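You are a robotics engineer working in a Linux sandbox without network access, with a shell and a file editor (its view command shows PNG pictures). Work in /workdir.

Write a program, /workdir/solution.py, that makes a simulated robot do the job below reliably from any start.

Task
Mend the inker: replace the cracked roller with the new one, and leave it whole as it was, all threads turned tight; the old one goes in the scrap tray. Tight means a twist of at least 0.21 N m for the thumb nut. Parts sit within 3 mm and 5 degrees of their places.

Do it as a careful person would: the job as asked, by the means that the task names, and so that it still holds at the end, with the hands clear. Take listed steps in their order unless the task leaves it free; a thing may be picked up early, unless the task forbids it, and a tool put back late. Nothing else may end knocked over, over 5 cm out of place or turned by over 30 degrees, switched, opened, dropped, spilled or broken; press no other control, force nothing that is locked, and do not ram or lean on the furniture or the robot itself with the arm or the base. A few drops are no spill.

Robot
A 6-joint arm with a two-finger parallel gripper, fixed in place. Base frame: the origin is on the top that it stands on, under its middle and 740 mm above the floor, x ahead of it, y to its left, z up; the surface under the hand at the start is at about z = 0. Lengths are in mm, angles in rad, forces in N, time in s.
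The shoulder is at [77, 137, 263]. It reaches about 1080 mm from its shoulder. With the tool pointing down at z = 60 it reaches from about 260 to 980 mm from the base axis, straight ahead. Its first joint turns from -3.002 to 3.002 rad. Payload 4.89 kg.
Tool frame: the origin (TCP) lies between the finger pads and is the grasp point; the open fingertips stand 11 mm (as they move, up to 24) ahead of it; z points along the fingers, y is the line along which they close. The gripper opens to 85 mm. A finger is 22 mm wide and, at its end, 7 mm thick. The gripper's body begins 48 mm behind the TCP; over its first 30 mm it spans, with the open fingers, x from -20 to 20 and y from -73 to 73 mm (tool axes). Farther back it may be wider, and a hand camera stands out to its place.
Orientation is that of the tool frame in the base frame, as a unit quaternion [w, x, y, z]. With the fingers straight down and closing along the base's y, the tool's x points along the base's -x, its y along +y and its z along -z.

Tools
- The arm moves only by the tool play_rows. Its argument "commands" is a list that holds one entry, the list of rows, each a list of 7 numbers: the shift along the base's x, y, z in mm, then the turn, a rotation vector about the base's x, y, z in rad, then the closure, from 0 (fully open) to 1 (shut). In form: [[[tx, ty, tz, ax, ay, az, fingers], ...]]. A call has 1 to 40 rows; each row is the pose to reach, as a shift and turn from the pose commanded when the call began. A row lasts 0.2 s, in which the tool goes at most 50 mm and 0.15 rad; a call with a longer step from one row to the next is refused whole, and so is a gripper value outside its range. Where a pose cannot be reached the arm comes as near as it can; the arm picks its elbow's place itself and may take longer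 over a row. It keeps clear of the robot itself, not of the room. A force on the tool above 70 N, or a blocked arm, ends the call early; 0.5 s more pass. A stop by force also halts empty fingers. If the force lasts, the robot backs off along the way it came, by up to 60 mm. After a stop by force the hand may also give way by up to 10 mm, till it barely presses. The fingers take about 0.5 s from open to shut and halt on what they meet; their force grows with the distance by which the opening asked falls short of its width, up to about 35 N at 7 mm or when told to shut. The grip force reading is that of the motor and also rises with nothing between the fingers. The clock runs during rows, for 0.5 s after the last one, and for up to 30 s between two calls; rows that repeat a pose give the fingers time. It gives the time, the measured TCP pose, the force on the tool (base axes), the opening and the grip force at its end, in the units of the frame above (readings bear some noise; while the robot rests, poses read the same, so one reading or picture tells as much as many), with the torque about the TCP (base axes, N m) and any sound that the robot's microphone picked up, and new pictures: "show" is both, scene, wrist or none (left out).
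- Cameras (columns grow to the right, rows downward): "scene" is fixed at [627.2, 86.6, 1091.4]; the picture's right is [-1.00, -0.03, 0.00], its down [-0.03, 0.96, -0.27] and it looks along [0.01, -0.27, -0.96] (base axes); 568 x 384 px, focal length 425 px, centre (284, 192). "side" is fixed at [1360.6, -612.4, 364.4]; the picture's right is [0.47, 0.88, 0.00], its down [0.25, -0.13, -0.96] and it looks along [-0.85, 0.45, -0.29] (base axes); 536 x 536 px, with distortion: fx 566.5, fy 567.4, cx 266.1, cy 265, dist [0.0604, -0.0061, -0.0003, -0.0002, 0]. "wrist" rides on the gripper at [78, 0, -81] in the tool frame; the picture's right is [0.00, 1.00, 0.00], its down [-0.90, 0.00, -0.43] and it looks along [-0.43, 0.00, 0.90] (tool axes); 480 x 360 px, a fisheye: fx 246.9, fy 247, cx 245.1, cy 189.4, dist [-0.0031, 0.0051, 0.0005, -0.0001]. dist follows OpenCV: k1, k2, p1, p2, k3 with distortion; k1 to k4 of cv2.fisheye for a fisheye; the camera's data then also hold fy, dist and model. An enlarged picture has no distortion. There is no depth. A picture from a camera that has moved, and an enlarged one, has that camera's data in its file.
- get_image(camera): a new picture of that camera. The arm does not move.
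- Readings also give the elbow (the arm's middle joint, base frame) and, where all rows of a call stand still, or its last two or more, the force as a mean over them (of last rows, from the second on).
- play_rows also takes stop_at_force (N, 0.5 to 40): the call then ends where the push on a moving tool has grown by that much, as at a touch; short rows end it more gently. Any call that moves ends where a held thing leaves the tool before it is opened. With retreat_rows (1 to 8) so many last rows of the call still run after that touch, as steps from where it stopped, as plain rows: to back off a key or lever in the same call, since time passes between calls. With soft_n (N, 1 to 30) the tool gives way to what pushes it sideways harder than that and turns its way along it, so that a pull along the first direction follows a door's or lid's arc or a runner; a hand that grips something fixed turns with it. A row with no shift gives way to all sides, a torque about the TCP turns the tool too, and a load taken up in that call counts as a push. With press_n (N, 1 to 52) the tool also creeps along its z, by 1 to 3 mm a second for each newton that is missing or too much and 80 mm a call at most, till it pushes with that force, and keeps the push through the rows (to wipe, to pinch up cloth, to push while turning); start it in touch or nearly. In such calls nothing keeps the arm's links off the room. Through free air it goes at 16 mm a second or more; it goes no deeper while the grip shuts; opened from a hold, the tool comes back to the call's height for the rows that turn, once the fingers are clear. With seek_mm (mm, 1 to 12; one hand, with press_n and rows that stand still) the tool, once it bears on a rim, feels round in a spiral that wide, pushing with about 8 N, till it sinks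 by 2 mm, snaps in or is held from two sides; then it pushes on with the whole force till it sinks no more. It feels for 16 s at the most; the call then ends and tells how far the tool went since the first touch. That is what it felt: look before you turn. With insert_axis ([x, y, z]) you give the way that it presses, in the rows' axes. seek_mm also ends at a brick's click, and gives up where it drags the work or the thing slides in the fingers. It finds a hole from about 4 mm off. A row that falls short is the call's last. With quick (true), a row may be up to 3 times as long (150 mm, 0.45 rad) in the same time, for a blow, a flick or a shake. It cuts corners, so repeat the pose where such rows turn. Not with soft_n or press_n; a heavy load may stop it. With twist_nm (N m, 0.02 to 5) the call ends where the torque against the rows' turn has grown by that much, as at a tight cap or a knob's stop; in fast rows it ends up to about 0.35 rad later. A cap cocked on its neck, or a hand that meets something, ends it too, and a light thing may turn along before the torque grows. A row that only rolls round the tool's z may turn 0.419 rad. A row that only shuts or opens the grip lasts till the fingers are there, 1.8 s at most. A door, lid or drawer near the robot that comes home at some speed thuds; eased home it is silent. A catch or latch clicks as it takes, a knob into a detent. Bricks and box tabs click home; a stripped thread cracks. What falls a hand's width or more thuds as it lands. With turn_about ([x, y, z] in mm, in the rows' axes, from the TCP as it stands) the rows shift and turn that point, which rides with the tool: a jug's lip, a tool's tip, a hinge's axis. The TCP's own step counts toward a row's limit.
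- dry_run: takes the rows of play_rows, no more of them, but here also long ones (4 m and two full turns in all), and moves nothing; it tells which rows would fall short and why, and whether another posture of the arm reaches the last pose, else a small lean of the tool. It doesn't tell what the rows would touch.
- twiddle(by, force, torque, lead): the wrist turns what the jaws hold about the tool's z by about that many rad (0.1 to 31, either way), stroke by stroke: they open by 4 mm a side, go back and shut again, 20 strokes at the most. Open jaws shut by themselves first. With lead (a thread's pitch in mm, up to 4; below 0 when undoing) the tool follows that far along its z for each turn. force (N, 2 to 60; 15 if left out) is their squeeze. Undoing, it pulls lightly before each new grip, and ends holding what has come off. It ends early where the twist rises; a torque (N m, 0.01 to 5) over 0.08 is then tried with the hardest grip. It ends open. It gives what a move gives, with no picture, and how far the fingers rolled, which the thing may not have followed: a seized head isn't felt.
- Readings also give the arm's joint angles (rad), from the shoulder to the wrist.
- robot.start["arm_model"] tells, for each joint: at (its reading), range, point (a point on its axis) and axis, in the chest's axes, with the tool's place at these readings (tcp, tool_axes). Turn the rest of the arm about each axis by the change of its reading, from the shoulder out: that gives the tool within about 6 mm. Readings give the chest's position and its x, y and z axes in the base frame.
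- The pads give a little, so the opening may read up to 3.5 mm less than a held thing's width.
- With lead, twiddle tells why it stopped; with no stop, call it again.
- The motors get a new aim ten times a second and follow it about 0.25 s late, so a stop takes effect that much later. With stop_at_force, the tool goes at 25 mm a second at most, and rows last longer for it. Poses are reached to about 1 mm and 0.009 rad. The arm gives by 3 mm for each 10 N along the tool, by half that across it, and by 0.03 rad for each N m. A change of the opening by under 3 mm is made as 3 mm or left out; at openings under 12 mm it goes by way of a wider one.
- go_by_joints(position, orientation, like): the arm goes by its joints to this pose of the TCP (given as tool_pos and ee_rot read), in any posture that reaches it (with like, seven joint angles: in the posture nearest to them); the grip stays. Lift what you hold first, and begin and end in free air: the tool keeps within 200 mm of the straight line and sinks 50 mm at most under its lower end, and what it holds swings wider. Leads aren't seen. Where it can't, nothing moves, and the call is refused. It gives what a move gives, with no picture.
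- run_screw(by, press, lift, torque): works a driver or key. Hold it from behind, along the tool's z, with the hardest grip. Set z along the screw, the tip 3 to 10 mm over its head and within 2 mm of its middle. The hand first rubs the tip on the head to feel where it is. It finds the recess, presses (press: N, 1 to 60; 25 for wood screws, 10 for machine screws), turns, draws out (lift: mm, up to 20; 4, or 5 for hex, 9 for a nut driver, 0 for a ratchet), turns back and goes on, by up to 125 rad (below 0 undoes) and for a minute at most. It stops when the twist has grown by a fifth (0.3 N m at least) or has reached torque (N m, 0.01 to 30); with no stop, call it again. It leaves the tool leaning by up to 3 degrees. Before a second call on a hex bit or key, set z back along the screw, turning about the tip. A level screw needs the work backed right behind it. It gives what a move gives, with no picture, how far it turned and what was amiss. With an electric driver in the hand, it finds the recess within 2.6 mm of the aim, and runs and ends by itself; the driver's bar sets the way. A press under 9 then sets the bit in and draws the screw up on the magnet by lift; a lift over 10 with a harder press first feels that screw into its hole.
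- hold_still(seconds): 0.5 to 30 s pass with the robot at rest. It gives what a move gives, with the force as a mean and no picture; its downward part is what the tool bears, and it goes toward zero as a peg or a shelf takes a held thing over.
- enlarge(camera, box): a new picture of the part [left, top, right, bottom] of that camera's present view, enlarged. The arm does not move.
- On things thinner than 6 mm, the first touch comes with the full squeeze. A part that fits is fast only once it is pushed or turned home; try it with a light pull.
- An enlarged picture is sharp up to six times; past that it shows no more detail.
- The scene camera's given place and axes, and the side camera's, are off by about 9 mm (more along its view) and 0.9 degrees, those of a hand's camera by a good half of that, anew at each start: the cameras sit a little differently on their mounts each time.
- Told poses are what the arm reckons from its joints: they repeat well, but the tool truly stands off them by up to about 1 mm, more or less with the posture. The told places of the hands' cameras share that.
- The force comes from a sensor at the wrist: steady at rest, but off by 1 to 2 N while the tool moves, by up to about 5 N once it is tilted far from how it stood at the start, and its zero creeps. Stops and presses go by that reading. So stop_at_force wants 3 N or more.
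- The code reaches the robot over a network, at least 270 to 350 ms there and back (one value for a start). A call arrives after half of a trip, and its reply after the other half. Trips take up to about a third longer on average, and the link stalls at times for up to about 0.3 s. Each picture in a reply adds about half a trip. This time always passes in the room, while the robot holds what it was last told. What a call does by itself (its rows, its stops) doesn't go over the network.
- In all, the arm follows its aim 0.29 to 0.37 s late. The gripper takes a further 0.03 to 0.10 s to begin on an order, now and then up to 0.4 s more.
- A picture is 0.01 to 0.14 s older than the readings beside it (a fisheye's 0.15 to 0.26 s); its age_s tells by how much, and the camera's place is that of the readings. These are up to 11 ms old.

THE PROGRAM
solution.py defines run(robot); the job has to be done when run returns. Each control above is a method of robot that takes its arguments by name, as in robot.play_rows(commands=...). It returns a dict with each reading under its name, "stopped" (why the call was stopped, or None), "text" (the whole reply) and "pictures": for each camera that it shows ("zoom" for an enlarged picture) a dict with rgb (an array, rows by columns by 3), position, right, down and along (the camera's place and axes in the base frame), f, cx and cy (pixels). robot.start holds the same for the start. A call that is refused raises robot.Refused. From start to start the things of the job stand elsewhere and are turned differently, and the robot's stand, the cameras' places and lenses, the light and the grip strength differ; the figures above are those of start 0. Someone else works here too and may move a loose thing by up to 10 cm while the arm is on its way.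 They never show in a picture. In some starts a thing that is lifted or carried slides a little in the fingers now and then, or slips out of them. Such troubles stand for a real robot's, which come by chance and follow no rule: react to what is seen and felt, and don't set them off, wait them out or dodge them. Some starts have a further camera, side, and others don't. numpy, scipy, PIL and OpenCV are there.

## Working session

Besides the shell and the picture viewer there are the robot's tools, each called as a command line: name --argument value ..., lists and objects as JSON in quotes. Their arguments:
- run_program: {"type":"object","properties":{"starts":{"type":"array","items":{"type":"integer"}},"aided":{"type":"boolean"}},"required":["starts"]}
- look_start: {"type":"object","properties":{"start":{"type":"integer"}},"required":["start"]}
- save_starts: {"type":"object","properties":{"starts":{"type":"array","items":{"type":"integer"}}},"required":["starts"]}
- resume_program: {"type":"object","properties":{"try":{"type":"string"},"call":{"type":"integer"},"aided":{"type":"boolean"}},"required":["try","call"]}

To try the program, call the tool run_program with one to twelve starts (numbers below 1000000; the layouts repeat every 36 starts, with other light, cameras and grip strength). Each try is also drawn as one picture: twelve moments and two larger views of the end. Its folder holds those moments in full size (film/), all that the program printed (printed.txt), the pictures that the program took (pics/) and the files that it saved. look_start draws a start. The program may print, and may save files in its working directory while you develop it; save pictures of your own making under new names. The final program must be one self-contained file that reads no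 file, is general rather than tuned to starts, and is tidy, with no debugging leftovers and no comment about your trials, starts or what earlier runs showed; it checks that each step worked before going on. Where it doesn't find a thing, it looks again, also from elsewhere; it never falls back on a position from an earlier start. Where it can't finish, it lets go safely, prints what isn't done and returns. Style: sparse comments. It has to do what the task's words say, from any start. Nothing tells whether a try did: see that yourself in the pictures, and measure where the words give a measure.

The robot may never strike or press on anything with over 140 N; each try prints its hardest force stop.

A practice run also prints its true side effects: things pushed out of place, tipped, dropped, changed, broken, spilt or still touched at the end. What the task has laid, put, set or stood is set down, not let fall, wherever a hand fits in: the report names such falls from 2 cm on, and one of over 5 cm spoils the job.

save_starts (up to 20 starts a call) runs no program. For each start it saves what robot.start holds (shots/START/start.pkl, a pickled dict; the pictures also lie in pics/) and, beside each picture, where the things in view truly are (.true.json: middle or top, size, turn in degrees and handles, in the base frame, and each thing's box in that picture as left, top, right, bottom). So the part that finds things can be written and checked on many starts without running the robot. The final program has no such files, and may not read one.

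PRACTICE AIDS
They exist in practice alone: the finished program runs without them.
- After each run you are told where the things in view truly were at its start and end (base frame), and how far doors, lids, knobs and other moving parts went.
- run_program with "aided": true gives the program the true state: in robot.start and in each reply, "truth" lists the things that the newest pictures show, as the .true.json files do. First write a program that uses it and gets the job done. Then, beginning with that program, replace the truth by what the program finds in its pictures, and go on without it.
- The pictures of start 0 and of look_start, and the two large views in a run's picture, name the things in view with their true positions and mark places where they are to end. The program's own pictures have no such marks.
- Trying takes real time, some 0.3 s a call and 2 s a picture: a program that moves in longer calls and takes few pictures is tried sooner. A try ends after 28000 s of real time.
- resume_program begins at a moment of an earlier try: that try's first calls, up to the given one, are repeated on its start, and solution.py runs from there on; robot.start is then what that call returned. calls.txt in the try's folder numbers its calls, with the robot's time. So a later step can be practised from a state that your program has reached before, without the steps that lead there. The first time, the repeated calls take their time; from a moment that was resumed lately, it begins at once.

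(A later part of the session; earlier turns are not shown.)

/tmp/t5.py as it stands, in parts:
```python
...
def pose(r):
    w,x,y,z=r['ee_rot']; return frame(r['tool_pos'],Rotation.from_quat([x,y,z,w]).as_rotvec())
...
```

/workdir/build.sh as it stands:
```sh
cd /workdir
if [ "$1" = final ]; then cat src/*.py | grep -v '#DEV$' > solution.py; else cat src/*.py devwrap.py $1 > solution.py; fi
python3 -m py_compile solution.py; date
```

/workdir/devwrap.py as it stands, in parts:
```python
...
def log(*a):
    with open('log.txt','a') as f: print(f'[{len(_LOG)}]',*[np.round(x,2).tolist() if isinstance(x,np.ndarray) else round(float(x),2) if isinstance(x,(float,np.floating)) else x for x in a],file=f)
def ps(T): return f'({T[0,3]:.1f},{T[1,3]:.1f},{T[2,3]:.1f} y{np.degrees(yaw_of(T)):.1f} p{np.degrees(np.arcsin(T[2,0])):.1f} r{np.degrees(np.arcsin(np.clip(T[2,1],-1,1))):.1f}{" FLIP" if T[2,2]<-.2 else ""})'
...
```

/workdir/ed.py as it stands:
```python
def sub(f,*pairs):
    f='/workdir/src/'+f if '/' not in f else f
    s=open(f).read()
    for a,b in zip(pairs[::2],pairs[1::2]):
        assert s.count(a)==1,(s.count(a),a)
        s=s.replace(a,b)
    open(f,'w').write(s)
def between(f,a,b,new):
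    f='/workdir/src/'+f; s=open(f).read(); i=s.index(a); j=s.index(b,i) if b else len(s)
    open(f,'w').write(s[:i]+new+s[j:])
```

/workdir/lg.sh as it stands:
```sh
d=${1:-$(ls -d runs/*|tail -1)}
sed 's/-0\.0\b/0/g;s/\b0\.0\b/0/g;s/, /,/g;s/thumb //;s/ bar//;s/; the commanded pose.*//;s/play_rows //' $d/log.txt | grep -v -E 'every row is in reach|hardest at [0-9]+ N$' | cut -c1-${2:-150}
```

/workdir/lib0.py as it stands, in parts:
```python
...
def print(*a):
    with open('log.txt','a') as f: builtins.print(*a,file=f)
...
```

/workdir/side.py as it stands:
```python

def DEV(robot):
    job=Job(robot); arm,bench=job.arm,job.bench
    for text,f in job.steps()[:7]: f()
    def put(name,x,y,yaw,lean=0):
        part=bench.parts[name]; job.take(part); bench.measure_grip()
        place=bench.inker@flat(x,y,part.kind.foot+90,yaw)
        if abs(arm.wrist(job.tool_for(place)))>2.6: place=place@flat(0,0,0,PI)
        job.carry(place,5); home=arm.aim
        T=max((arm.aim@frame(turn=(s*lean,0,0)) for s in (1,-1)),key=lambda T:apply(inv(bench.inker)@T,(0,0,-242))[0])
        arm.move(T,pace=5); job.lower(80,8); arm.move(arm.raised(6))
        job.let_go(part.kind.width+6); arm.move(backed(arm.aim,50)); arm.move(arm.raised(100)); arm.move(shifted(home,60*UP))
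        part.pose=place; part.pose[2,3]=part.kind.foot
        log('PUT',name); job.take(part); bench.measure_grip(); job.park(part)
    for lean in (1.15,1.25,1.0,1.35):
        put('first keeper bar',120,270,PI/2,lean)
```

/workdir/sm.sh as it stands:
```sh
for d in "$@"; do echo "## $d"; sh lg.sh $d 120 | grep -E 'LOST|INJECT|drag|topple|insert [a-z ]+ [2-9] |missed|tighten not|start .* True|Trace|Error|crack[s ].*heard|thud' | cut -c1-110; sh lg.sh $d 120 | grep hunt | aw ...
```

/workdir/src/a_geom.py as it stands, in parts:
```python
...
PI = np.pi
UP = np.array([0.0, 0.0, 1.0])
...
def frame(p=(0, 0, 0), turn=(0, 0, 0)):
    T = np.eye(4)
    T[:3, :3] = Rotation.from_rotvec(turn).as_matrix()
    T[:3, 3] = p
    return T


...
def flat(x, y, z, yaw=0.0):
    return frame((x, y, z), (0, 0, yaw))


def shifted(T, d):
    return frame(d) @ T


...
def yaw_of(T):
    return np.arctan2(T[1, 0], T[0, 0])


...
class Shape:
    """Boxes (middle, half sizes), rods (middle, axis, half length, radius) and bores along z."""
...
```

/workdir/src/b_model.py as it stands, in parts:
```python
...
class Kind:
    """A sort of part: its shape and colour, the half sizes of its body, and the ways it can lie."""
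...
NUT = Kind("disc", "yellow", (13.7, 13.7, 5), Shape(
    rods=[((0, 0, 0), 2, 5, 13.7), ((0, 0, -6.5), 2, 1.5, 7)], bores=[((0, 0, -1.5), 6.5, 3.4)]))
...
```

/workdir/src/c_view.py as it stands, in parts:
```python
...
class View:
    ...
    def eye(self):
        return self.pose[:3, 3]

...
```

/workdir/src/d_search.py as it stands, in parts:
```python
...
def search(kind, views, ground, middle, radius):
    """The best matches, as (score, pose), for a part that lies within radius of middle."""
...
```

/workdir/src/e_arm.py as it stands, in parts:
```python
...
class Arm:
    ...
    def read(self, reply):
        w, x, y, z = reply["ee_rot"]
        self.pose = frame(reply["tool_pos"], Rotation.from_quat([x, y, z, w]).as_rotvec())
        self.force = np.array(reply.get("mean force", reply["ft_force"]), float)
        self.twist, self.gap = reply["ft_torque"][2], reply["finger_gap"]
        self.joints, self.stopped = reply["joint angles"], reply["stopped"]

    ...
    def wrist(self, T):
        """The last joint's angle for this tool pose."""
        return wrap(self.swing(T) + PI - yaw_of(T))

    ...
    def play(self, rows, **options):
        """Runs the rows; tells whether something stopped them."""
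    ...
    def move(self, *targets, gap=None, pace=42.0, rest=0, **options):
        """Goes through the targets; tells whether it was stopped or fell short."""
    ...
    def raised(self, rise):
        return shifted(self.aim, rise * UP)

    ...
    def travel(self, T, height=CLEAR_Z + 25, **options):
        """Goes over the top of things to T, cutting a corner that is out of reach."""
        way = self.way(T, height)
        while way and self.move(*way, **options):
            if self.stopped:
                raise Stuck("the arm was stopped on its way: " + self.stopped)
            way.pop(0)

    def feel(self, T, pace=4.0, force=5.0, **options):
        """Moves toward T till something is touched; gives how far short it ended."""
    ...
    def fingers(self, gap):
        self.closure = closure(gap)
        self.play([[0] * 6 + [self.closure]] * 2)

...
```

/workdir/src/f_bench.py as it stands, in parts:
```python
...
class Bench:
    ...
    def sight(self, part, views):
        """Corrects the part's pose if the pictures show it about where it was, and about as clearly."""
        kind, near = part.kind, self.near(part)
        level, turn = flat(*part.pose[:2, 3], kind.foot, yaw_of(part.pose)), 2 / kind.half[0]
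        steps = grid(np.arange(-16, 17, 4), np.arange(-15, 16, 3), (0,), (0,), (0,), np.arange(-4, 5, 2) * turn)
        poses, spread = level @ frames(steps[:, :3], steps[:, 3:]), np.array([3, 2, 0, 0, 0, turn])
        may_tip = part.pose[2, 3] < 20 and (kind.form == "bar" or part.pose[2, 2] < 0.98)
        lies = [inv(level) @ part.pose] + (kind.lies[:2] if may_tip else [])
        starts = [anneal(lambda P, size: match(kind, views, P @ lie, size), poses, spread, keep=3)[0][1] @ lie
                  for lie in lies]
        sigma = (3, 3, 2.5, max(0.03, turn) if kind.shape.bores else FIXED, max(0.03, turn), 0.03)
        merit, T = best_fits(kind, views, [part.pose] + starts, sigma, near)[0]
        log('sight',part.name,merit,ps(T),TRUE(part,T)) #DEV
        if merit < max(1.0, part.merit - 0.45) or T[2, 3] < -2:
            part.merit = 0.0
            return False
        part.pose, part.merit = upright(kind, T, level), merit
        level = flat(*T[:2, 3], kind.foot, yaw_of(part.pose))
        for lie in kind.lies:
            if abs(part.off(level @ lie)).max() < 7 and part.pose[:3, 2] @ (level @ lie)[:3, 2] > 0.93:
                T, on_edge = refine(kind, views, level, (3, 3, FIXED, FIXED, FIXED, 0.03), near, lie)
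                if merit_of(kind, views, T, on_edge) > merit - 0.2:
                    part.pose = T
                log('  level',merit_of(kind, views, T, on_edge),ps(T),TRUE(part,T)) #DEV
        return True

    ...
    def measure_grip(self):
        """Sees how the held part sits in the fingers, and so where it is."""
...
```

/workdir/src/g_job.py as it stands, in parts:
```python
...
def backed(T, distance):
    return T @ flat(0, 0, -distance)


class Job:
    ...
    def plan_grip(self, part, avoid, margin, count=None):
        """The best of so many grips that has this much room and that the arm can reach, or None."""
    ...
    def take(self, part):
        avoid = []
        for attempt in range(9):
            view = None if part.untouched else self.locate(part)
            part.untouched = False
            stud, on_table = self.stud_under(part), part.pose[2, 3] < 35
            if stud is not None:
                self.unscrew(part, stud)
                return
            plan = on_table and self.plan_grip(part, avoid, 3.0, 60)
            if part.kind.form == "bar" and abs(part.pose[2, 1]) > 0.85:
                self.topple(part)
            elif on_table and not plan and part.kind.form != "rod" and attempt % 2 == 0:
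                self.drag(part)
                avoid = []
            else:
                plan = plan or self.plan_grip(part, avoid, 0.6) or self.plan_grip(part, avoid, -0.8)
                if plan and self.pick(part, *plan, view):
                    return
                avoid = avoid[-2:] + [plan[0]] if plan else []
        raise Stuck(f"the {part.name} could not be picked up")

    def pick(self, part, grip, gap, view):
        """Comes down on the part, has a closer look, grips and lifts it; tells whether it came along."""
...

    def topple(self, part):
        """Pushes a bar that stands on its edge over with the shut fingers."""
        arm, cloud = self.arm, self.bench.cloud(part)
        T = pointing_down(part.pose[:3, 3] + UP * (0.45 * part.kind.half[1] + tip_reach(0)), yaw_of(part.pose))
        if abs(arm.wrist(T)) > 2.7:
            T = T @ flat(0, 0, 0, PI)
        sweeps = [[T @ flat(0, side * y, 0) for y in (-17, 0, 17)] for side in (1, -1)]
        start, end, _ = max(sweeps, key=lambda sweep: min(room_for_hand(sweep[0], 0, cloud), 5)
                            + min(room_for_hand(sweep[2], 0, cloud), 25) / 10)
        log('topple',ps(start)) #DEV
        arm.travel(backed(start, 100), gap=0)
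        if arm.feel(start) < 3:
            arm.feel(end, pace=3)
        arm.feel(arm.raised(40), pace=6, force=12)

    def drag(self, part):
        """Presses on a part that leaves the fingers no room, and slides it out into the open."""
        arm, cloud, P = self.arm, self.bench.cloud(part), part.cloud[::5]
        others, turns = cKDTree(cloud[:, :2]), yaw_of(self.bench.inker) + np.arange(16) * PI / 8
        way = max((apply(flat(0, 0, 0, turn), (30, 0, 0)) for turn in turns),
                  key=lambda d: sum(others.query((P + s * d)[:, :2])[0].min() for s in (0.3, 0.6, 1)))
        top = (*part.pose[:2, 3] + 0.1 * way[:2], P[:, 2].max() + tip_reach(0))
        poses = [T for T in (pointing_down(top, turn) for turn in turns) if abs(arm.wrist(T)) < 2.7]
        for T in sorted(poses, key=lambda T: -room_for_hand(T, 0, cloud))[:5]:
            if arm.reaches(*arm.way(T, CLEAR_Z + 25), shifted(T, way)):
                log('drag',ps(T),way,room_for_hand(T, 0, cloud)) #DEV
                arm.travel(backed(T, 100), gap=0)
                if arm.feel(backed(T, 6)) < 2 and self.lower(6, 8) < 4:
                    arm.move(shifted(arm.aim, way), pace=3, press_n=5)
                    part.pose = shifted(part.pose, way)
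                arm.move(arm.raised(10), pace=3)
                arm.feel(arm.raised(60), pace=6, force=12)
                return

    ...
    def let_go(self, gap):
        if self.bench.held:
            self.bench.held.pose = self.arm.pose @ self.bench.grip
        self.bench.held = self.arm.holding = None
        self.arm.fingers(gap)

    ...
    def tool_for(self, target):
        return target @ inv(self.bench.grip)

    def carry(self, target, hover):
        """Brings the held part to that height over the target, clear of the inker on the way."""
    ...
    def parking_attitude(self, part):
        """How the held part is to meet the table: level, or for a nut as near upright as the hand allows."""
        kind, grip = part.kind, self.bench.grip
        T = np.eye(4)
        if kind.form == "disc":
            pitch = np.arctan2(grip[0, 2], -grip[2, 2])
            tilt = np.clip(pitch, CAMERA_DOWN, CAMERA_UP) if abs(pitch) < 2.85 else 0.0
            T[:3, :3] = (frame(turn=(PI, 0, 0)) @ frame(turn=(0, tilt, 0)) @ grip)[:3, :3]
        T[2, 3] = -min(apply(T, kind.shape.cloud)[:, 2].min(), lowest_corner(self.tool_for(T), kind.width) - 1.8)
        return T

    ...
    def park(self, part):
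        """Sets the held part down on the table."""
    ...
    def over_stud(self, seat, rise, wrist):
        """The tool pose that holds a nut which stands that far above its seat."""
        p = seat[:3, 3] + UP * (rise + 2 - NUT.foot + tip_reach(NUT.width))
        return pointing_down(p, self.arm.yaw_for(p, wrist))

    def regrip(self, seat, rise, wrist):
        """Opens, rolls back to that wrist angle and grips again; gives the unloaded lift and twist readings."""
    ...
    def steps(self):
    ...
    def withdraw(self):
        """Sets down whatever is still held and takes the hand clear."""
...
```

```bash
cd /workdir && cat > /tmp/e.py <<'EOF'
from ed import *
between('g_job.py','    def topple(self, part):','    def drag(self, part):','''    def lay_flat(self, part, view):
        """Lifts a bar that stands on its edge by its faces, and sets it down leaning so far that it lies over."""
        kind, half = part.kind, part.kind.half[[0, 2, 1]]
        ray = part.pose[:3, 3] - view.eye
        p = view.eye + ray * min(1.0, (half[2] - view.eye[2]) / ray[2])
        part.kind = Kind("bar", kind.colour, half, Shape([((0, 0, 0), half)]))
        part.pose = flat(*p, yaw_of(part.pose))
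        log('topple',ps(part.pose)) #DEV
        try:
            plan = self.plan_grip(part, [], 0.6) or self.plan_grip(part, [], -0.8)
            if plan and self.pick(part, *plan, None):
                self.park(part)
                part.pose = flat(*part.pose[:2, 3], kind.foot, yaw_of(part.pose))
        finally:
            part.kind = kind

''')
sub('g_job.py','''            plan = on_table and self.plan_grip(part, avoid, 3.0, 60)
            if part.kind.form == "bar" and abs(part.pose[2, 1]) > 0.85:
                self.topple(part)
            elif on_table''','''            if part.kind.form == "bar" and abs(part.pose[2, 1]) > 0.85:
                self.lay_flat(part, view)
                continue
            plan = on_table and self.plan_grip(part, avoid, 3.0, 60)
            if on_table''',
'''        """How the held part is to meet the table: level, or for a nut as near upright as the hand allows."""
        kind, grip = part.kind, self.bench.grip
        T = np.eye(4)
''','''        """How the held part is to meet the table: level, or as near the right way up as the hand allows."""
        kind, grip = part.kind, self.bench.grip
        T = frame(turn=(0.75 if kind.half[2] > kind.half[1] else 0.0, 0, 0))
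''','pace=3, press_n=5)','pace=3, press_n=5, stop_at_force=20)')
sub('f_bench.py',''' or T[2, 3] < -2:''',':')
EOF
PYTHONPATH=. python3 /tmp/e.py; grep -n -A3 "def between" ed.py; grep -n "def drag\|def lay_flat\|def topple" src/g_job.py
python3 - <<'EOF'
s=open('/workdir/side.py').read()
s=s.replace("for lean in (1.15,1.25,1.0,1.35):\n        put('first keeper bar',120,270,PI/2,lean)","""for lean in (1.25,1.35):
        put('first keeper bar',135,270,PI/2,lean)
    part=bench.parts['second keeper bar']; job.take(part); bench.measure_grip()
    place=bench.inker@flat(92,0,part.kind.foot+7,PI/2)
    if abs(arm.wrist(job.tool_for(place)))>2.6: place=place@flat(0,0,0,PI)
    job.carry(place,5); job.let_go(part.kind.width+5); arm.move(backed(arm.aim,120))
    part.pose=place; part.pose[2,3]=part.kind.foot
    log('PUT'); job.take(part); bench.measure_grip(); job.park(part)""")
open('/workdir/side.py','w').write(s)
EOF
sh build.sh side.py
```

```text
8:def between(f,a,b,new):
9-    f='/workdir/src/'+f; s=open(f).read(); i=s.index(a); j=s.index(b,i) if b else len(s)
10-    open(f,'w').write(s[:i]+new+s[j:])
141:    def lay_flat(self, part, view):
157:    def drag(self, part):
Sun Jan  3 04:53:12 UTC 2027
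```

run_program --starts '[0,36]' --aided true

```text
start 0: the program ran to its end; ended at 709 s after 325 calls; force stops 0; side effects: none; picture: runs/022_start0/film.png
truly, at the start (base frame, mm): damper roller middle [524.0, -211.0, 42.0], turned 135.0 degrees; new roller middle [343.0, 100.0, 24.0], turned 97.0 degrees; copper rider middle [544.0, -191.0, 60.0], turned 135.0 degrees; keeper bar middle [612.0, -259.0, 78.0], turned 135.0 degrees; keeper bar middle [477.0, -123.0, 78.0], turned 135.0 degrees; finger guard middle [591.0, -144.0, 86.0], turned 135.0 degrees; thumb nut middle [659.0, -212.0, 95.0], turned 135.0 degrees; thumb nut middle [523.0, -76.0, 95.0], turned 135.0 degrees; cracked roller middle [565.0, -170.0, 42.0], turned 135.0 degrees; scrap tray inside top [728.0, -445.0, 4.0], turned 135.0 degrees; roller cradle middle [339.0, -18.0, 19.0], turned 151.0 degrees
truly, at the end (base frame, mm): damper roller middle [524.0, -211.0, 42.0], turned 135.0 degrees; new roller middle [343.0, 100.0, 24.0], turned 97.0 degrees; copper rider middle [544.0, -191.0, 60.0], turned 135.0 degrees; keeper bar middle [753.0, -309.0, 4.0], turned -135.0 degrees; keeper bar middle [608.0, -85.0, 4.0], turned -135.0 degrees; finger guard middle [676.0, -75.0, 3.0], turned 135.0 degrees; thumb nut middle [729.0, -205.0, 7.0], turned 22.0 degrees; thumb nut middle [559.0, 15.0, 7.0], turned -92.0 degrees; cracked roller middle [565.0, -170.0, 42.0], turned 135.0 degrees; scrap tray inside top [728.0, -445.0, 4.0], turned 135.0 degrees; roller cradle middle [339.0, -18.0, 19.0], turned 151.0 degrees; scrap tray middle [728.0, -445.0, 15.0], turned 135.0 degrees; inker leaflet middle [375.0, -477.0, 133.0], turned 137.0 degrees

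start 36: the program ran to its end; ended at 639 s after 307 calls; force stops 0; side effects: none; picture: runs/022_start36/film.png
truly, at the start (base frame, mm): damper roller middle [524.0, -211.0, 42.0], turned 135.0 degrees; new roller middle [343.0, 100.0, 24.0], turned 97.0 degrees; copper rider middle [544.0, -191.0, 60.0], turned 135.0 degrees; keeper bar middle [612.0, -259.0, 78.0], turned 135.0 degrees; keeper bar middle [477.0, -123.0, 78.0], turned 135.0 degrees; finger guard middle [591.0, -144.0, 86.0], turned 135.0 degrees; thumb nut middle [659.0, -212.0, 95.0], turned 135.0 degrees; thumb nut middle [523.0, -76.0, 95.0], turned 135.0 degrees; cracked roller middle [565.0, -170.0, 42.0], turned 135.0 degrees; scrap tray inside top [728.0, -445.0, 4.0], turned 135.0 degrees; inker leaflet middle [375.0, -477.0, 133.0], turned 137.0 degrees; roller cradle middle [339.0, -18.0, 19.0], turned 151.0 degrees
truly, at the end (base frame, mm): damper roller middle [524.0, -211.0, 42.0], turned 135.0 degrees; new roller middle [343.0, 100.0, 24.0], turned 97.0 degrees; copper rider middle [544.0, -191.0, 60.0], turned 135.0 degrees; keeper bar middle [754.0, -321.0, 4.0], turned 45.0 degrees; keeper bar middle [476.0, 80.0, 4.0], turned -135.0 degrees; finger guard middle [674.0, -61.0, 3.0], turned 135.0 degrees; thumb nut middle [706.0, -171.0, 7.0], turned 22.0 degrees; thumb nut middle [558.0, -22.0, 7.0], turned 12.0 degrees; cracked roller middle [565.0, -170.0, 42.0], turned 135.0 degrees; scrap tray inside top [728.0, -445.0, 4.0], turned 135.0 degrees; roller cradle middle [339.0, -18.0, 19.0], turned 151.0 degrees
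```

```bash
cd /workdir && for d in runs/022_*; do echo "## $d"; sh lg.sh $d 130 | sed -n '/PUT/,$p' | grep -E 'PUT|sight|topple|drag|missed|Error|Stuck|limit|closed|park' | head -36; done
```

```text
## runs/022_start0
[178] PUT first keeper
[181] sight first keeper 0.52 (418.7,92.3,6.0 y144.7 p0 r0.1) ERR [-52.3,50.3,-2.0] t90
[190] sight first keeper 1.59 (471.5,41.7,-2.3 y179.9 p-0.3 r-88.6) ERR [0.5,-0.3,-10.3] t90
[190] topple (468.4,41.8,7.9 y179.9 p0.0 r0.0)
[196] closed 0 8.9 [-0.47,-0.76,2.07] (468.9,41.5,25.2 y179.8 p0.3 r-0.5 FLIP)
[198] park first keeper (56.0,-230.0,15.2 y90.0 p0.0 r43.0)
[208] sight first keeper 1.8 (752.0,-313.5,2.0 y135.8 p-1.3 r0.2) ERR [0,-0.5,-2.0] t0
[212] sight first keeper 1.76 (751.8,-313.4,3.8 y135.8 p-0.3 r0) ERR [-0.2,-0.4,-0.2] t0
[215] closed 0 15.9 [-0.31,-1.04,2.51] (768.1,-329.8,25.1 y135.5 p0.1 r-0.7 FLIP)
[218] park first keeper (64.0,-230.0,5.4 y90.0 p0.0 r0.0)
[226] sight first keeper 1.78 (753.0,-309.4,3.0 y134.9 p-1.3 r-0.1) ERR [0,-0.4,-1.0] t0
[229] sight first keeper 1.8 (753.1,-309.4,2.4 y134.9 p-1.0 r0.6) ERR [0.1,-0.4,-1.6] t0
[233] sight first keeper 1.77 (753.0,-309.3,3.2 y134.9 p-0.6 r0.4) ERR [0,-0.3,-0.8] t0
[236] closed 0 15.9 [-0.67,-0.25,2.25] (768.9,-325.6,25.7 y134.7 p0.1 r-0.3 FLIP)
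[250] PUT first keeper
[253] sight first keeper 0.7 (429.3,78.2,7.8 y133.3 p0.1 r87.0) ERR [4.3,10.2,3.8] t0
[262] sight first keeper 1.83 (425.3,68.3,2.6 y128.0 p-0.9 r-0.1) ERR [0.3,0.3,-1.4] t0
[266] sight first keeper 1.81 (425.3,68.3,3.1 y128.0 p-0.9 r-0.1) ERR [0.3,0.3,-0.9] t0
[269] closed 0 15.9 [-0.34,-0.08,2.88] (439.4,50.4,25.3 y127.9 p0.1 r-0.2 FLIP)
[272] park first keeper (64.0,-230.0,5.0 y90.0 p0.0 r0.0)
[280] sight first keeper 1.78 (753.0,-309.1,3.5 y134.9 p-1.3 r-0.2) ERR [0,-0.1,-0.5] t0
[286] closed 0 15.9 [-0.01,-0.65,2.24] (460.4,-139.7,95.4 y45.0 p0.2 r-0.2 FLIP)
[293] PUT
[296] sight second keeper 1.87 (609.8,-126.6,3.8 y135.1 p-0.2 r0.0) ERR [-0.2,-0.6,-0.2] t0
[297] drag (611.9,-124.4,33.3 y-135.0 p0.0 r0.0 FLIP) [21.22,21.21,0] 3.69
[307] sight second keeper 1.82 (630.5,-105.9,2.5 y134.9 p-1.1 r0.4) ERR [0.5,0.1,-1.5] t0
[311] sight second keeper 1.78 (630.5,-105.8,3.4 y134.9 p-0.7 r0.4) ERR [0.5,0.2,-0.6] t0
[314] closed 0 15.9 [-0.82,-0.72,2.39] (646.9,-122.1,25.3 y135.2 p0 r-0.1 FLIP)
[317] park second keeper (120.0,30.0,5.2 y90.0 p0.0 r0.0)
[325] sight second keeper 1.8 (607.7,-84.9,2.8 y135.0 p-1.2 r0.2) ERR [-0.3,0.1,-1.2] t0
## runs/022_start36
[178] PUT first keeper
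[181] sight first keeper 0.21 (419.1,92.4,8.2 y143.7 p0.1 r89.8) 
[190] sight first keeper 1.81 (483.7,-15.9,2.9 y145.7 p-0.5 r0.1) 
[194] sight first keeper 1.74 (483.6,-15.8,3.4 y145.7 p-0.3 r0.1) 
[197] closed 0 16.1 [-0.29,-0.45,0.68] (502.8,-28.6,25.2 y145.7 p0.2 r-0.1 FLIP)
[200] park first keeper (56.0,-240.0,5.3 y90.0 p0.0 r0.0)
[208] sight first keeper 1.79 (753.4,-321.7,2.3 y135.2 p-1.2 r0.0) 
[211] sight first keeper 1.82 (753.6,-322.0,1.9 y135.2 p-1.0 r0.4) 
[215] sight first keeper 1.74 (753.5,-321.8,2.9 y135.2 p-0.6 r0.3) 
[218] closed 0 16.1 [0.24,-0.35,1.31] (769.5,-338.0,25.5 y135.1 p0.2 r-0.3 FLIP)
[232] PUT first keeper
[235] sight first keeper 0.24 (419.0,90.2,8.5 y143.0 p0.0 r89.9) ERR [8.0,33.2,4.5] t180
[244] sight first keeper 1.81 (411.1,56.4,3.0 y125.3 p-0.6 r-0.1) ERR [0.1,-0.6,-1.0] t180
[248] sight first keeper 1.77 (411.0,56.6,3.6 y125.3 p-0.1 r-0.1) ERR [0,-0.4,-0.4] t180
[251] closed 0 16.1 [0.03,-0.41,0.58] (424.4,38.0,25.3 y125.3 p-0.1 r-0.4 FLIP)
[254] park first keeper (56.0,-240.0,5.5 y90.0 p0.0 r0.0)
[262] sight first keeper 1.78 (753.5,-321.9,2.1 y134.9 p-1.2 r0.1) ERR [-0.5,-0.9,-1.9] t180
[268] closed 0 16.1 [0,-0.4,-0.14] (460.8,-139.6,96.1 y45.0 p0.2 r-0.5 FLIP)
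[275] PUT
[278] sight second keeper 1.83 (609.1,-127.2,3.7 y134.8 p0.0 r0.0) ERR [0.1,-0.2,-0.3] t0
[279] drag (610.1,-124.4,33.3 y45.0 p0.0 r0.0 FLIP) [11.46,27.73,0] 2.83
[289] sight second keeper 1.83 (620.4,-100.5,2.3 y133.9 p-0.7 r0.0) ERR [0.4,-0.5,-1.7] t0
[293] sight second keeper 1.79 (620.2,-100.4,3.5 y133.9 p-0.3 r0.2) ERR [0.2,-0.4,-0.5] t0
[296] closed 0 16.1 [0.04,-0.13,0.1] (635.9,-117.2,25.3 y133.6 p0.0 r0.1 FLIP)
[299] park second keeper (144.0,240.0,5.6 y90.0 p0.0 r0.0)
[307] sight second keeper 1.75 (476.4,79.8,3.4 y134.6 p-0.5 r0.0) ERR [0.4,-0.2,-0.6] t0
```

```bash
cd /workdir && cat > brk.py <<'EOF'

def breakaway(job,tag):
    arm,bench=job.arm,job.bench
    for name in ('first thumb nut','second thumb nut'):
        part=bench.parts[name]; T=job.over_stud(part.seat,0,1.0)
        arm.travel(shifted(T,20*UP),gap=NUT.width+14); arm.feel(T,pace=3)
        _,zero=job.regrip(part.seat,0,1.0); tw=[]
        for _ in range(24):
            arm.play([[0,0,0,0,0,0.015,1]]*2); tw.append(arm.twist-zero)
        log('BREAK',tag,name,np.array(tw))
        arm.fingers(NUT.width+14); arm.move(arm.raised(40))
def DEV(robot):
    job=Job(robot); steps=job.steps()
    for text,f in steps[:3]: f()
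    breakaway(job,'before')
    for text,f in steps[3:]: f()
    breakaway(job,'after')
    job.withdraw()
EOF
sh build.sh brk.py
```

```text
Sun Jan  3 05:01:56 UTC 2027
```

run_program --starts '[43,50]' --aided true

```text
start 43: the program ran to its end; ended at 1315 s after 668 calls; force stops 0; side effects: none; picture: runs/023_start43/film.png
truly, at the start (base frame, mm): damper roller middle [559.0, -176.0, 42.0], turned 135.0 degrees; new roller middle [665.0, -18.0, 19.0], turned 129.0 degrees; copper rider middle [580.0, -156.0, 60.0], turned 135.0 degrees; keeper bar middle [648.0, -223.0, 78.0], turned 135.0 degrees; keeper bar middle [512.0, -88.0, 78.0], turned 135.0 degrees; finger guard middle [626.0, -109.0, 86.0], turned 135.0 degrees; thumb nut middle [694.0, -177.0, 95.0], turned 135.0 degrees; thumb nut middle [559.0, -41.0, 95.0], turned 135.0 degrees; cracked roller middle [600.0, -135.0, 42.0], turned 135.0 degrees; scrap tray inside top [764.0, -410.0, 4.0], turned 135.0 degrees; roller cradle middle [361.0, 64.0, 19.0], turned 135.0 degrees
truly, at the end (base frame, mm): damper roller middle [559.0, -176.0, 42.0], turned 135.0 degrees; new roller middle [601.0, -135.0, 42.0], turned 135.0 degrees; copper rider middle [580.0, -156.0, 60.0], turned 135.0 degrees; keeper bar middle [648.0, -223.0, 78.0], turned 135.0 degrees; keeper bar middle [512.0, -87.0, 78.0], turned 135.0 degrees; finger guard middle [626.0, -109.0, 86.0], turned 135.0 degrees; thumb nut middle [694.0, -177.0, 95.0], turned -42.0 degrees; thumb nut middle [559.0, -41.0, 95.0], turned -36.0 degrees; cracked roller middle [766.0, -411.0, 23.0], turned 135.0 degrees; scrap tray inside top [764.0, -410.0, 4.0], turned 135.0 degrees; roller cradle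 middle [361.0, 64.0, 19.0], turned 135.0 degrees; inker leaflet middle [390.0, -302.0, 133.0], turned 140.0 degrees

start 50: the program ran to its end; ended at 1385 s after 689 calls; force stops 0; side effects: none; picture: runs/023_start50/film.png
truly, at the start (base frame, mm): damper roller middle [321.0, -370.0, 42.0], turned 90.0 degrees; new roller middle [283.0, -58.0, 27.0], turned 5.0 degrees; copper rider middle [350.0, -370.0, 60.0], turned 90.0 degrees; keeper bar middle [350.0, -466.0, 78.0], turned 90.0 degrees; keeper bar middle [350.0, -274.0, 78.0], turned 90.0 degrees; finger guard middle [416.0, -370.0, 86.0], turned 90.0 degrees; thumb nut middle [416.0, -466.0, 95.0], turned 90.0 degrees; thumb nut middle [416.0, -274.0, 95.0], turned 90.0 degrees; cracked roller middle [379.0, -370.0, 42.0], turned 90.0 degrees; scrap tray inside top [300.0, -680.0, 4.0], turned 90.0 degrees; inker leaflet middle [80.0, -376.0, 133.0], turned 75.0 degrees; scrap tray middle [300.0, -680.0, 15.0], turned 90.0 degrees
truly, at the end (base frame, mm): damper roller middle [321.0, -370.0, 42.0], turned 90.0 degrees; new roller middle [379.0, -370.0, 42.0], turned 90.0 degrees; copper rider middle [350.0, -370.0, 60.0], turned 90.0 degrees; keeper bar middle [350.0, -466.0, 78.0], turned 90.0 degrees; keeper bar middle [350.0, -274.0, 78.0], turned 90.0 degrees; finger guard middle [416.0, -370.0, 86.0], turned 90.0 degrees; thumb nut middle [416.0, -466.0, 95.0], turned -36.0 degrees; thumb nut middle [416.0, -274.0, 95.0], turned -70.0 degrees; cracked roller middle [301.0, -682.0, 23.0], turned 90.0 degrees; scrap tray inside top [300.0, -680.0, 4.0], turned 90.0 degrees; roller cradle middle [264.0, -68.0, 19.0], turned 94.0 degrees; inker leaflet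 middle [80.0, -376.0, 133.0], turned 75.0 degrees
```

```bash
cd /workdir && for d in runs/023_*; do sh lg.sh $d 230 | grep -E 'BREAK|tighten'; done; sh sm.sh runs/023_*
```

```text
[45] BREAK before first nut [-0.06,-0.01,-0.07,-0.03,-0.05,0.06,-0.08,-0.03,-0.04,-0.01,0,-0.04,-0.05,-0.02,-0.02,-0.02,0.01,-0.04,-0.04,-0.04,-0.02,-0.03,-0.02,-0.02]
[77] BREAK before second nut [-0.08,-0.05,-0.03,-0.05,-0.02,0.04,0.08,0.08,0.04,-0.09,-0.02,-0.09,-0.09,-0.08,-0.07,-0.06,-0.06,-0.05,-0.08,-0.05,-0.05,-0.07,0.05,-0.07]
[534] tighten [0,0.25,0.32,0.29,0.36,0.21,0.34,0.16,0.42,0.55] 26.1
[594] tighten [0.37,0.42,0.46] 26.4
[632] BREAK after first nut [-0.2,-0.18,-0.14,-0.11,-0.15,-0.19,-0.06,-0.15,-0.11,-0.07,-0.09,-0.02,-0.02,-0.03,0.11,0,0,0.16,0.17,0.15,-0.06,-0.14,-0.11,-0.2]
[664] BREAK after second nut [0.01,0.06,0.11,0.12,-0.02,-0.09,-0.17,-0.19,-0.27,-0.28,-0.35,-0.14,-0.34,-0.22,-0.28,-0.2,-0.23,-0.12,-0.11,-0.12,-0.26,-0.12,-0.03,-0.21]
[46] BREAK before first nut [-0.01,0.03,0.03,0.08,0.06,0.15,0.17,0.16,0.05,-0.11,-0.12,-0.13,-0.05,-0.1,-0.12,-0.07,-0.06,-0.06,-0.06,-0.06,-0.01,-0.04,-0.06,-0.03]
[78] BREAK before second nut [-0.06,-0.09,-0.1,-0.08,-0.06,-0.08,-0.06,-0.07,-0.04,-0.06,-0.04,-0.04,0,-0.05,-0.04,-0.07,-0.07,0.01,-0.01,-0.04,0,-0.06,-0.05,0.01]
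[536] tighten [0.34,0.21,0.14,0.35,0.34,0.32] 26.1
[615] tighten [-0.03,0.04,0.02,0.1,0.16,0.12,0.27,0.14,0.16,0.28,0.2,0.33,0.28,0.51] 26.1
[653] BREAK after first nut [0.1,-0.02,-0.17,-0.18,-0.23,-0.32,-0.22,-0.25,-0.3,-0.32,-0.3,-0.21,-0.17,-0.21,-0.22,-0.23,-0.27,-0.23,-0.22,-0.17,-0.11,-0.1,-0.16,-0.12]
[685] BREAK after second nut [-0.18,-0.11,-0.29,-0.25,-0.29,-0.17,-0.29,-0.28,-0.26,-0.25,-0.23,-0.16,-0.14,-0.18,-0.16,-0.13,-0.15,-0.15,-0.12,-0.05,-0.08,-0.12,-0.06,-0.03]
## runs/023_start43
[461] insert finger guard 2 left -0.01 spare 0 [[-0.2,0,0.2],[-0.4,-0.2,-0.4]] [-0.1,0.2,0.2]
[314] hunt new roller 1.77 (632.9,58.4,16.9 y104.2 p0 r0) ERR [-1.1,0.4,-2.1] t175
## runs/023_start50
[361] hunt copper rider 1.83 (411.6,-710.4,13.0 y90.2 p-0.8 r0.0) ERR [-0.4,-0.4,-2.0] t0
```

```bash
cd /workdir && python3 - <<'EOF'
import pickle
st,L=pickle.load(open('runs/023_start43/rec.pkl','rb'))
def show(a,b):
  for i in range(a,b):
    n,k,r=L[i]
    if n=='play_rows': print(i+1,{a:b for a,b in k.items() if a!='commands'},len(k['commands'][0]),[round(x,2) for x in k['commands'][0][-1]],r.get('tool_pos'),r.get('ft_force'),r['ft_torque'],r['finger_gap'],r['grasp_force'],r['joint angles'][-1])
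    else: print(i+1,n,[(t['centre'],t['yaw']) for t in r.get('truth',[]) if t['name']=='thumb nut'])
show(516,538); show(603,634)
print(L[533][2]['text'])
EOF
```

```text
517 {} 2 [0.0, 0.0, 0.0, 0.0, 0.0, 0.0, 0.55] [558.8, -40.7, 116.6] [-0.1, -0.2, -0.3] [0.01, -0.02, -0.02] 38.7 0.0 -2.899
518 {} 2 [0.0, 0.0, 0.0, 0.0, 0.0, 0.0, 1.0] [558.7, -40.8, 116.8] [-0.8, -0.2, 1.2] [-0.08, 0.03, 0.01] 27.3 42.0 -2.899
519 {'twist_nm': 0.12} 39 [0.0, 0.0, 0.0, 0.0, 0.0, -5.8, 1.0] [558.7, -40.9, 115.9] [1.3, 0.2, -0.2] [-0.08, 0.09, -0.04] 27.3 41.8 2.901
520 {} 16 [0.0, 0.0, 0.0, 0.0, 0.0, 5.8, 0.55] [558.8, -40.9, 116.9] [0.7, 0.2, -0.1] [-0.03, 0.09, -0.01] 38.1 0.1 -2.897
521 {} 1 [0.0, 0.0, -0.81, 0.0, 0.0, 0.0, 0.55] [558.8, -40.8, 115.7] [-0.1, 0.0, -0.2] [-0.01, -0.01, -0.01] 38.1 0.0 -2.897
522 {} 2 [0.0, 0.0, 0.0, 0.0, 0.0, 0.0, 0.55] [558.7, -40.7, 115.7] [0.1, 0.1, -0.1] [-0.02, 0.01, -0.01] 38.1 0.1 -2.897
523 {} 2 [0.0, 0.0, 0.0, 0.0, 0.0, 0.0, 1.0] [558.6, -40.9, 115.9] [0.0, -0.4, 0.2] [0.05, 0.03, -0.04] 26.7 41.3 -2.897
524 {'twist_nm': 0.12} 39 [0.0, 0.0, 0.0, 0.0, 0.0, -5.8, 1.0] [558.4, -40.8, 115.5] [-1.7, 1.0, 0.0] [-0.4, 0.01, -0.14] 26.1 41.3 -0.209
525 {} 2 [0.0, 0.0, 0.0, 0.0, 0.0, -0.06, 1.0] [558.4, -40.8, 115.5] [1.4, -0.9, -0.2] [0.21, 0.05, -0.01] 26.1 41.9 -0.166
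526 {} 2 [0.0, 0.0, 0.0, 0.0, 0.0, -0.06, 1.0] [558.3, -40.8, 115.5] [1.1, 0.4, 0.2] [0.13, 0.13, 0.24] 26.1 42.3 -0.106
527 {} 2 [0.0, 0.0, 0.0, 0.0, 0.0, -0.03, 1.0] [558.3, -40.8, 115.5] [1.6, 0.1, -0.2] [0.12, 0.21, 0.31] 26.1 41.3 -0.073
528 {} 2 [0.0, 0.0, 0.0, 0.0, 0.0, -0.03, 1.0] [558.3, -40.8, 115.5] [-0.1, 0.2, 0.7] [-0.2, 0.14, 0.28] 26.1 42.2 -0.045
529 {} 2 [0.0, 0.0, 0.0, 0.0, 0.0, -0.03, 1.0] [558.3, -40.8, 115.4] [1.1, 1.0, -0.5] [-0.16, 0.03, 0.35] 26.1 42.1 -0.021
530 {} 2 [0.0, 0.0, 0.0, 0.0, 0.0, -0.03, 1.0] [558.3, -40.8, 115.4] [-0.4, -0.2, 0.6] [0.22, -0.07, 0.2] 26.1 41.6 0.012
531 {} 2 [0.0, 0.0, 0.0, 0.0, 0.0, -0.03, 1.0] [558.3, -40.7, 115.3] [0.0, 0.3, -0.1] [0.14, -0.18, 0.33] 26.1 41.7 0.042
532 {} 2 [0.0, 0.0, 0.0, 0.0, 0.0, -0.03, 1.0] [558.3, -40.7, 115.3] [-0.9, -0.7, 1.2] [0.16, 0.14, 0.15] 26.1 41.5 0.072
533 {} 2 [0.0, 0.0, 0.0, 0.0, 0.0, -0.03, 1.0] [558.3, -40.7, 115.2] [-0.2, -0.1, -0.1] [0.12, -0.25, 0.41] 26.1 41.8 0.099
534 {} 2 [0.0, 0.0, 0.0, 0.0, 0.0, -0.03, 1.0] [558.3, -40.7, 115.2] [1.0, -0.2, -0.1] [-0.06, -0.07, 0.54] 26.1 41.9 0.131
535 {} 2 [0.0, 0.0, 0.0, 0.0, 0.0, 0.0, 0.51] [558.3, -40.7, 115.2] [-0.2, 0.0, -0.3] [-0.01, -0.03, 0.01] 41.1 0.2 0.143
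536 {} 3 [0.0, 0.0, 35.0, 0.0, 0.0, 0.0, 0.51] [558.0, -40.8, 150.2] [0.2, 0.7, -0.8] [-0.11, 0.03, 0.0] 41.1 0.1 0.143
537 enlarge [([764.0, -170.0, 7.0], 40.0), ([559.0, -41.0, 95.0], -49.0)]
538 dry_run [([764.0, -170.0, 7.0], 40.0), ([559.0, -41.0, 95.0], -49.0)]
604 {'stop_at_force': 5.0} 7 [-0.15, -0.07, -20.2, 0.0, -0.0, 0.0, 0.51] [694.5, -176.7, 115.1] [1.0, 0.3, 0.3] [-0.06, 0.15, 0.01] 41.1 0.0 0.993
605 {} 2 [0.0, 0.0, 0.0, 0.0, 0.0, -0.01, 0.55] [694.5, -176.7, 115.1] [1.4, 0.4, 0.2] [-0.07, 0.2, 0.0] 38.1 0.1 1.004
606 {} 1 [-0.09, 0.05, 0.01, 0.0, 0.0, -0.0, 0.55] [694.5, -176.7, 115.1] [0.7, 0.4, 0.3] [-0.07, 0.1, 0.0] 38.1 0.1 1.002
607 {} 2 [0.0, 0.0, 0.0, 0.0, 0.0, 0.0, 0.55] [694.5, -176.7, 115.1] [0.8, -0.1, 0.6] [0.0, 0.12, -0.01] 38.1 0.0 1.002
608 {} 2 [0.0, 0.0, 0.0, 0.0, 0.0, 0.0, 1.0] [694.5, -176.7, 115.2] [1.9, -0.4, 0.1] [-0.04, 0.42, 0.01] 27.9 41.7 1.002
609 {} 2 [0.0, 0.0, 0.0, 0.0, 0.0, 0.01, 1.0] [694.5, -176.7, 115.1] [0.1, 0.8, 0.7] [-0.05, -0.08, -0.21] 27.9 41.8 0.995
610 {} 2 [0.0, 0.0, 0.0, 0.0, 0.0, 0.01, 1.0] [694.5, -176.7, 115.1] [1.9, -0.3, 0.0] [-0.05, 0.26, -0.19] 27.9 41.9 0.979
611 {} 2 [0.0, 0.0, 0.0, 0.0, 0.0, 0.01, 1.0] [694.5, -176.7, 115.1] [2.0, 0.1, -0.4] [-0.12, 0.25, -0.15] 27.6 41.8 0.963
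612 {} 2 [0.0, 0.0, 0.0, 0.0, 0.0, 0.01, 1.0] [694.5, -176.8, 115.0] [1.4, 0.0, 0.5] [-0.07, 0.37, -0.12] 27.6 42.5 0.948
613 {} 2 [0.0, 0.0, 0.0, 0.0, 0.0, 0.01, 1.0] [694.5, -176.8, 115.0] [2.0, 0.1, 0.0] [-0.14, 0.16, -0.16] 27.6 41.2 0.93
614 {} 2 [0.0, 0.0, 0.0, 0.0, 0.0, 0.01, 1.0] [694.5, -176.8, 115.0] [0.3, 0.8, 1.7] [-0.03, 0.24, -0.2] 27.6 41.8 0.92
615 {} 2 [0.0, 0.0, 0.0, 0.0, 0.0, 0.01, 1.0] [694.5, -176.9, 115.0] [1.1, 0.0, 0.6] [-0.05, 0.33, -0.07] 27.6 41.9 0.899
616 {} 2 [0.0, 0.0, 0.0, 0.0, 0.0, 0.01, 1.0] [694.5, -176.9, 114.9] [-0.5, 0.9, 1.3] [-0.09, 0.11, -0.16] 27.6 42.0 0.881
617 {} 2 [0.0, 0.0, 0.0, 0.0, 0.0, 0.01, 1.0] [694.5, -176.9, 114.9] [0.9, 0.5, 0.2] [-0.11, 0.23, -0.12] 27.6 41.4 0.869
618 {} 2 [0.0, 0.0, 0.0, 0.0, 0.0, 0.01, 1.0] [694.5, -176.9, 114.9] [0.7, 0.4, 0.0] [-0.13, -0.03, -0.08] 27.3 41.7 0.852
619 {} 2 [0.0, 0.0, 0.0, 0.0, 0.0, 0.01, 1.0] [694.5, -176.9, 114.9] [0.4, 1.1, -0.2] [-0.19, 0.11, -0.1] 27.3 41.9 0.838
620 {} 2 [0.0, 0.0, 0.0, 0.0, 0.0, 0.01, 1.0] [694.5, -176.9, 114.9] [0.7, 1.1, 0.6] [-0.14, 0.28, -0.03] 27.3 42.2 0.82
621 {} 2 [0.0, 0.0, 0.0, 0.0, 0.0, 0.01, 1.0] [694.5, -176.9, 114.8] [1.7, 0.9, 0.0] [-0.19, 0.2, -0.03] 27.3 41.7 0.808
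622 {} 2 [0.0, 0.0, 0.0, 0.0, 0.0, 0.01, 1.0] [694.5, -176.9, 114.8] [1.9, 0.6, -0.2] [-0.14, 0.25, -0.04] 27.3 41.9 0.789
623 {} 2 [0.0, 0.0, 0.0, 0.0, 0.0, 0.01, 1.0] [694.5, -176.9, 114.8] [1.4, 0.8, -0.5] [-0.17, -0.05, 0.1] 26.7 41.0 0.777
624 {} 2 [0.0, 0.0, 0.0, 0.0, 0.0, 0.01, 1.0] [694.5, -176.9, 114.8] [1.4, 0.7, 0.0] [-0.08, 0.3, -0.01] 26.7 41.4 0.761
625 {} 2 [0.0, 0.0, 0.0, 0.0, 0.0, 0.01, 1.0] [694.5, -176.9, 114.8] [1.5, 0.3, -0.4] [-0.06, 0.18, -0.01] 26.7 41.6 0.744
626 {} 2 [0.0, 0.0, 0.0, 0.0, 0.0, 0.01, 1.0] [694.5, -176.9, 114.8] [1.8, 0.4, -0.6] [-0.12, 0.05, 0.15] 26.4 41.7 0.726
627 {} 2 [0.0, 0.0, 0.0, 0.0, 0.0, 0.01, 1.0] [694.5, -176.9, 114.8] [0.7, 0.5, -0.2] [-0.15, -0.12, 0.16] 26.4 41.5 0.712
628 {} 2 [0.0, 0.0, 0.0, 0.0, 0.0, 0.01, 1.0] [694.5, -176.9, 114.8] [0.1, 0.9, 0.0] [-0.17, -0.21, 0.14] 26.4 42.2 0.698
629 {} 2 [0.0, 0.0, 0.0, 0.0, 0.0, 0.01, 1.0] [694.5, -176.9, 114.8] [-0.4, 1.0, 1.0] [-0.05, -0.02, -0.07] 26.1 42.2 0.688
630 {} 2 [0.0, 0.0, 0.0, 0.0, 0.0, 0.01, 1.0] [694.5, -176.9, 114.8] [1.0, 0.6, 0.1] [-0.11, 0.15, -0.15] 26.1 41.6 0.677
631 {} 2 [0.0, 0.0, 0.0, 0.0, 0.0, 0.01, 1.0] [694.5, -176.9, 114.8] [0.7, 0.8, -0.1] [-0.22, -0.13, -0.12] 26.1 42.1 0.663
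632 {} 2 [0.0, 0.0, 0.0, 0.0, 0.0, 0.01, 1.0] [694.5, -176.9, 114.8] [-0.1, 1.1, 0.7] [-0.03, 0.18, -0.21] 26.1 42.4 0.649
633 {} 2 [0.0, 0.0, 0.0, 0.0, 0.0, 0.0, 0.51] [694.5, -176.9, 114.8] [0.4, 0.6, -0.1] [-0.09, 0.07, 0.0] 42.0 0.0 0.639
634 {} 1 [0.0, 0.0, 40.0, 0.0, 0.0, 0.0, 0.51] [694.0, -176.5, 155.2] [0.6, 0.9, -0.1] [-0.13, 0.09, -0.01] 42.0 0.1 0.639
time: 1063.7
tool_pos: [558.3, -40.7, 115.2]
ee_rot: [0.002, 0.24, 0.971, 0.0]
ft_force: [1.0, -0.2, -0.1]
ft_torque: [-0.06, -0.07, 0.54]
finger_gap: 26.1
grasp_force: 41.9
joint angles: [-0.354, 0.332, 0.0, 2.143, 2.478, 1.569, 0.131]
elbow: [191.9, -41.0, 664.9]
joints allow a turn about the tool's z of: [2.793, -3.142]
chest position: [-0.1, -0.2, 262.9]
chest axes: [[1.0, 0.0, 0.0], [0.0, 1.0, 0.0], [0.0, 0.0, 1.0]]
```

```bash
cd /workdir && python3 - <<'EOF'
import glob,re,numpy as np
R=[];N=[]
for f in glob.glob('runs/01[4567]_*/log.txt')+glob.glob('runs/023*/log.txt'):
    for l in open(f):
        m=re.search(r'tighten (\[.*\])',l)
        if m:
            a=np.array(eval(m[1])); N.append(len(a))
            if len(a)>5: R.append(np.diff(a,2).std()/6**.5)
print(len(N),np.bincount(N),np.round(np.percentile(R,[10,50,90,100]),3))
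EOF
cat > solution.py <<'EOF'
import numpy as np
def run(robot):
    tw=[]
    for i in range(45):
        r=robot.play_rows(commands=[[[0,0,0,0,0,-0.03,1]]*2]); tw.append(r['ft_torque'][2])
        extra=[l for l in r['text'].split('\n') if 'sound' in l or 'crack' in l or 'heard' in l]
        if extra: print(i,extra)
        if i%5==4:
            t=robot.get_image(camera='wrist')['truth']
            print(i,np.round(np.mean(tw[-5:]),2),tw[-5:],r['finger_gap'],[x['yaw'] for x in t if x['name']=='thumb nut' and x['centre'][2]>50])
    robot.play_rows(commands=[[[0,0,0,0,0,0,.5]]*2+[[0,0,40,0,0,0,.5]]])
EOF
```

```text
66 [ 0  0  0  3  2  4  7 11 12  6  5  1  4  5  3  3] [0.032 0.056 0.095 0.109]
```

resume_program --try "023_start43" --call 534 --aided true

```text
start 43: the program ran to its end; ended at 1133 s after 55 calls; force stops 0; side effects: none; picture: runs/024_start43/film.png
truly, at the start (base frame, mm): damper roller middle [559.0, -176.0, 42.0], turned 135.0 degrees; new roller middle [665.0, -18.0, 19.0], turned 129.0 degrees; copper rider middle [580.0, -156.0, 60.0], turned 135.0 degrees; keeper bar middle [648.0, -223.0, 78.0], turned 135.0 degrees; keeper bar middle [512.0, -88.0, 78.0], turned 135.0 degrees; finger guard middle [626.0, -109.0, 86.0], turned 135.0 degrees; thumb nut middle [694.0, -177.0, 95.0], turned 135.0 degrees; thumb nut middle [559.0, -41.0, 95.0], turned 135.0 degrees; cracked roller middle [600.0, -135.0, 42.0], turned 135.0 degrees; scrap tray inside top [764.0, -410.0, 4.0], turned 135.0 degrees; roller cradle middle [361.0, 64.0, 19.0], turned 135.0 degrees
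truly, at the end (base frame, mm): damper roller middle [559.0, -176.0, 42.0], turned 135.0 degrees; new roller middle [601.0, -135.0, 42.0], turned 135.0 degrees; copper rider middle [580.0, -156.0, 60.0], turned 135.0 degrees; keeper bar middle [648.0, -223.0, 78.0], turned 135.0 degrees; keeper bar middle [512.0, -87.0, 78.0], turned 135.0 degrees; finger guard middle [626.0, -109.0, 86.0], turned 135.0 degrees; thumb nut middle [764.0, -170.0, 7.0], turned 40.0 degrees; thumb nut middle [559.0, -41.0, 95.0], turned -76.0 degrees; cracked roller middle [766.0, -411.0, 23.0], turned 135.0 degrees; scrap tray inside top [764.0, -410.0, 4.0], turned 135.0 degrees; roller cradle middle [361.0, 64.0, 19.0], turned 135.0 degrees; inker leaflet middle [390.0, -302.0, 133.0], turned 140.0 degrees; scrap tray middle [764.0, -410.0, 15.0], turned 135.0 degrees
4 0.49 [0.53, 0.54, 0.59, 0.36, 0.43] 26.4 [-56.0]
9 0.43 [0.46, 0.52, 0.23, 0.48, 0.44] 26.7 [-62.0]
14 0.45 [0.61, 0.42, 0.46, 0.37, 0.37] 27.3 [-66.0]
19 0.4 [0.41, 0.53, 0.36, 0.41, 0.28] 27.6 [-69.0]
24 0.3 [0.25, 0.31, 0.38, 0.26, 0.32] 27.9 [-70.0]
29 0.16 [0.24, 0.22, 0.15, 0.19, -0.02] 27.6 [-71.0]
34 0.02 [0.13, 0.1, 0.0, -0.01, -0.12] 26.4 [-70.0]
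39 0.28 [-0.01, 0.17, 0.33, 0.41, 0.48] 26.1 [-72.0]
44 0.59 [0.63, 0.52, 0.68, 0.52, 0.58] 26.7 [-76.0]
```

```bash
cd /workdir && python3 - <<'EOF'
import glob,pickle,numpy as np,re
out=[]
for d in glob.glob('runs/01[45]_*'):
    st,L=pickle.load(open(d+'/rec.pkl','rb'))
    g=np.median([r['grasp_force'] for n,k,r in L if n=='play_rows' and 25.5<r['finger_gap']<28.5 and r['grasp_force']>10])
    out.append((g,d[9:],re.findall(r'tighten (\[.*\])',open(d+'/log.txt').read())))
out.sort()
print([round(o[0]) for o in out])
for o in out[:4]: print(o)
EOF
```

```text
[35, 35, 35, 35, 35, 37, 38, 38, 39, 39, 40, 40, 41, 42, 42, 42, 43, 44, 44, 44, 45, 47]
(np.float64(34.7), 'start10', ['[0.04, 0.23, 0.11, 0.34, 0.37, 0.3]', '[0.12, 0.29, 0.26, 0.4, 0.41]'])
(np.float64(34.7), 'start18', ['[0.01, 0.04, 0.22, 0.19, 0.25, 0.41, 0.44]', '[-0.01, 0.02, -0.04, 0.02, 0.16, 0.19, 0.2, 0.24, 0.11, 0.23, 0.21, 0.35, 0.3, 0.26, 0.47]'])
(np.float64(34.8), 'start0', ['[0.24, 0.21, 0.3, 0.3, 0.28, 0.34, 0.38]', '[0.18, 0.2, 0.11, 0.16, 0.18, 0.21, 0.35, 0.47]'])
(np.float64(34.8), 'start1', ['[0.26, 0.18, 0.29, 0.2, 0.11, 0.39, 0.41, 0.26]', '[0.13, 0.17, 0.21, 0.19, 0.34, 0.28, 0.44]'])
```

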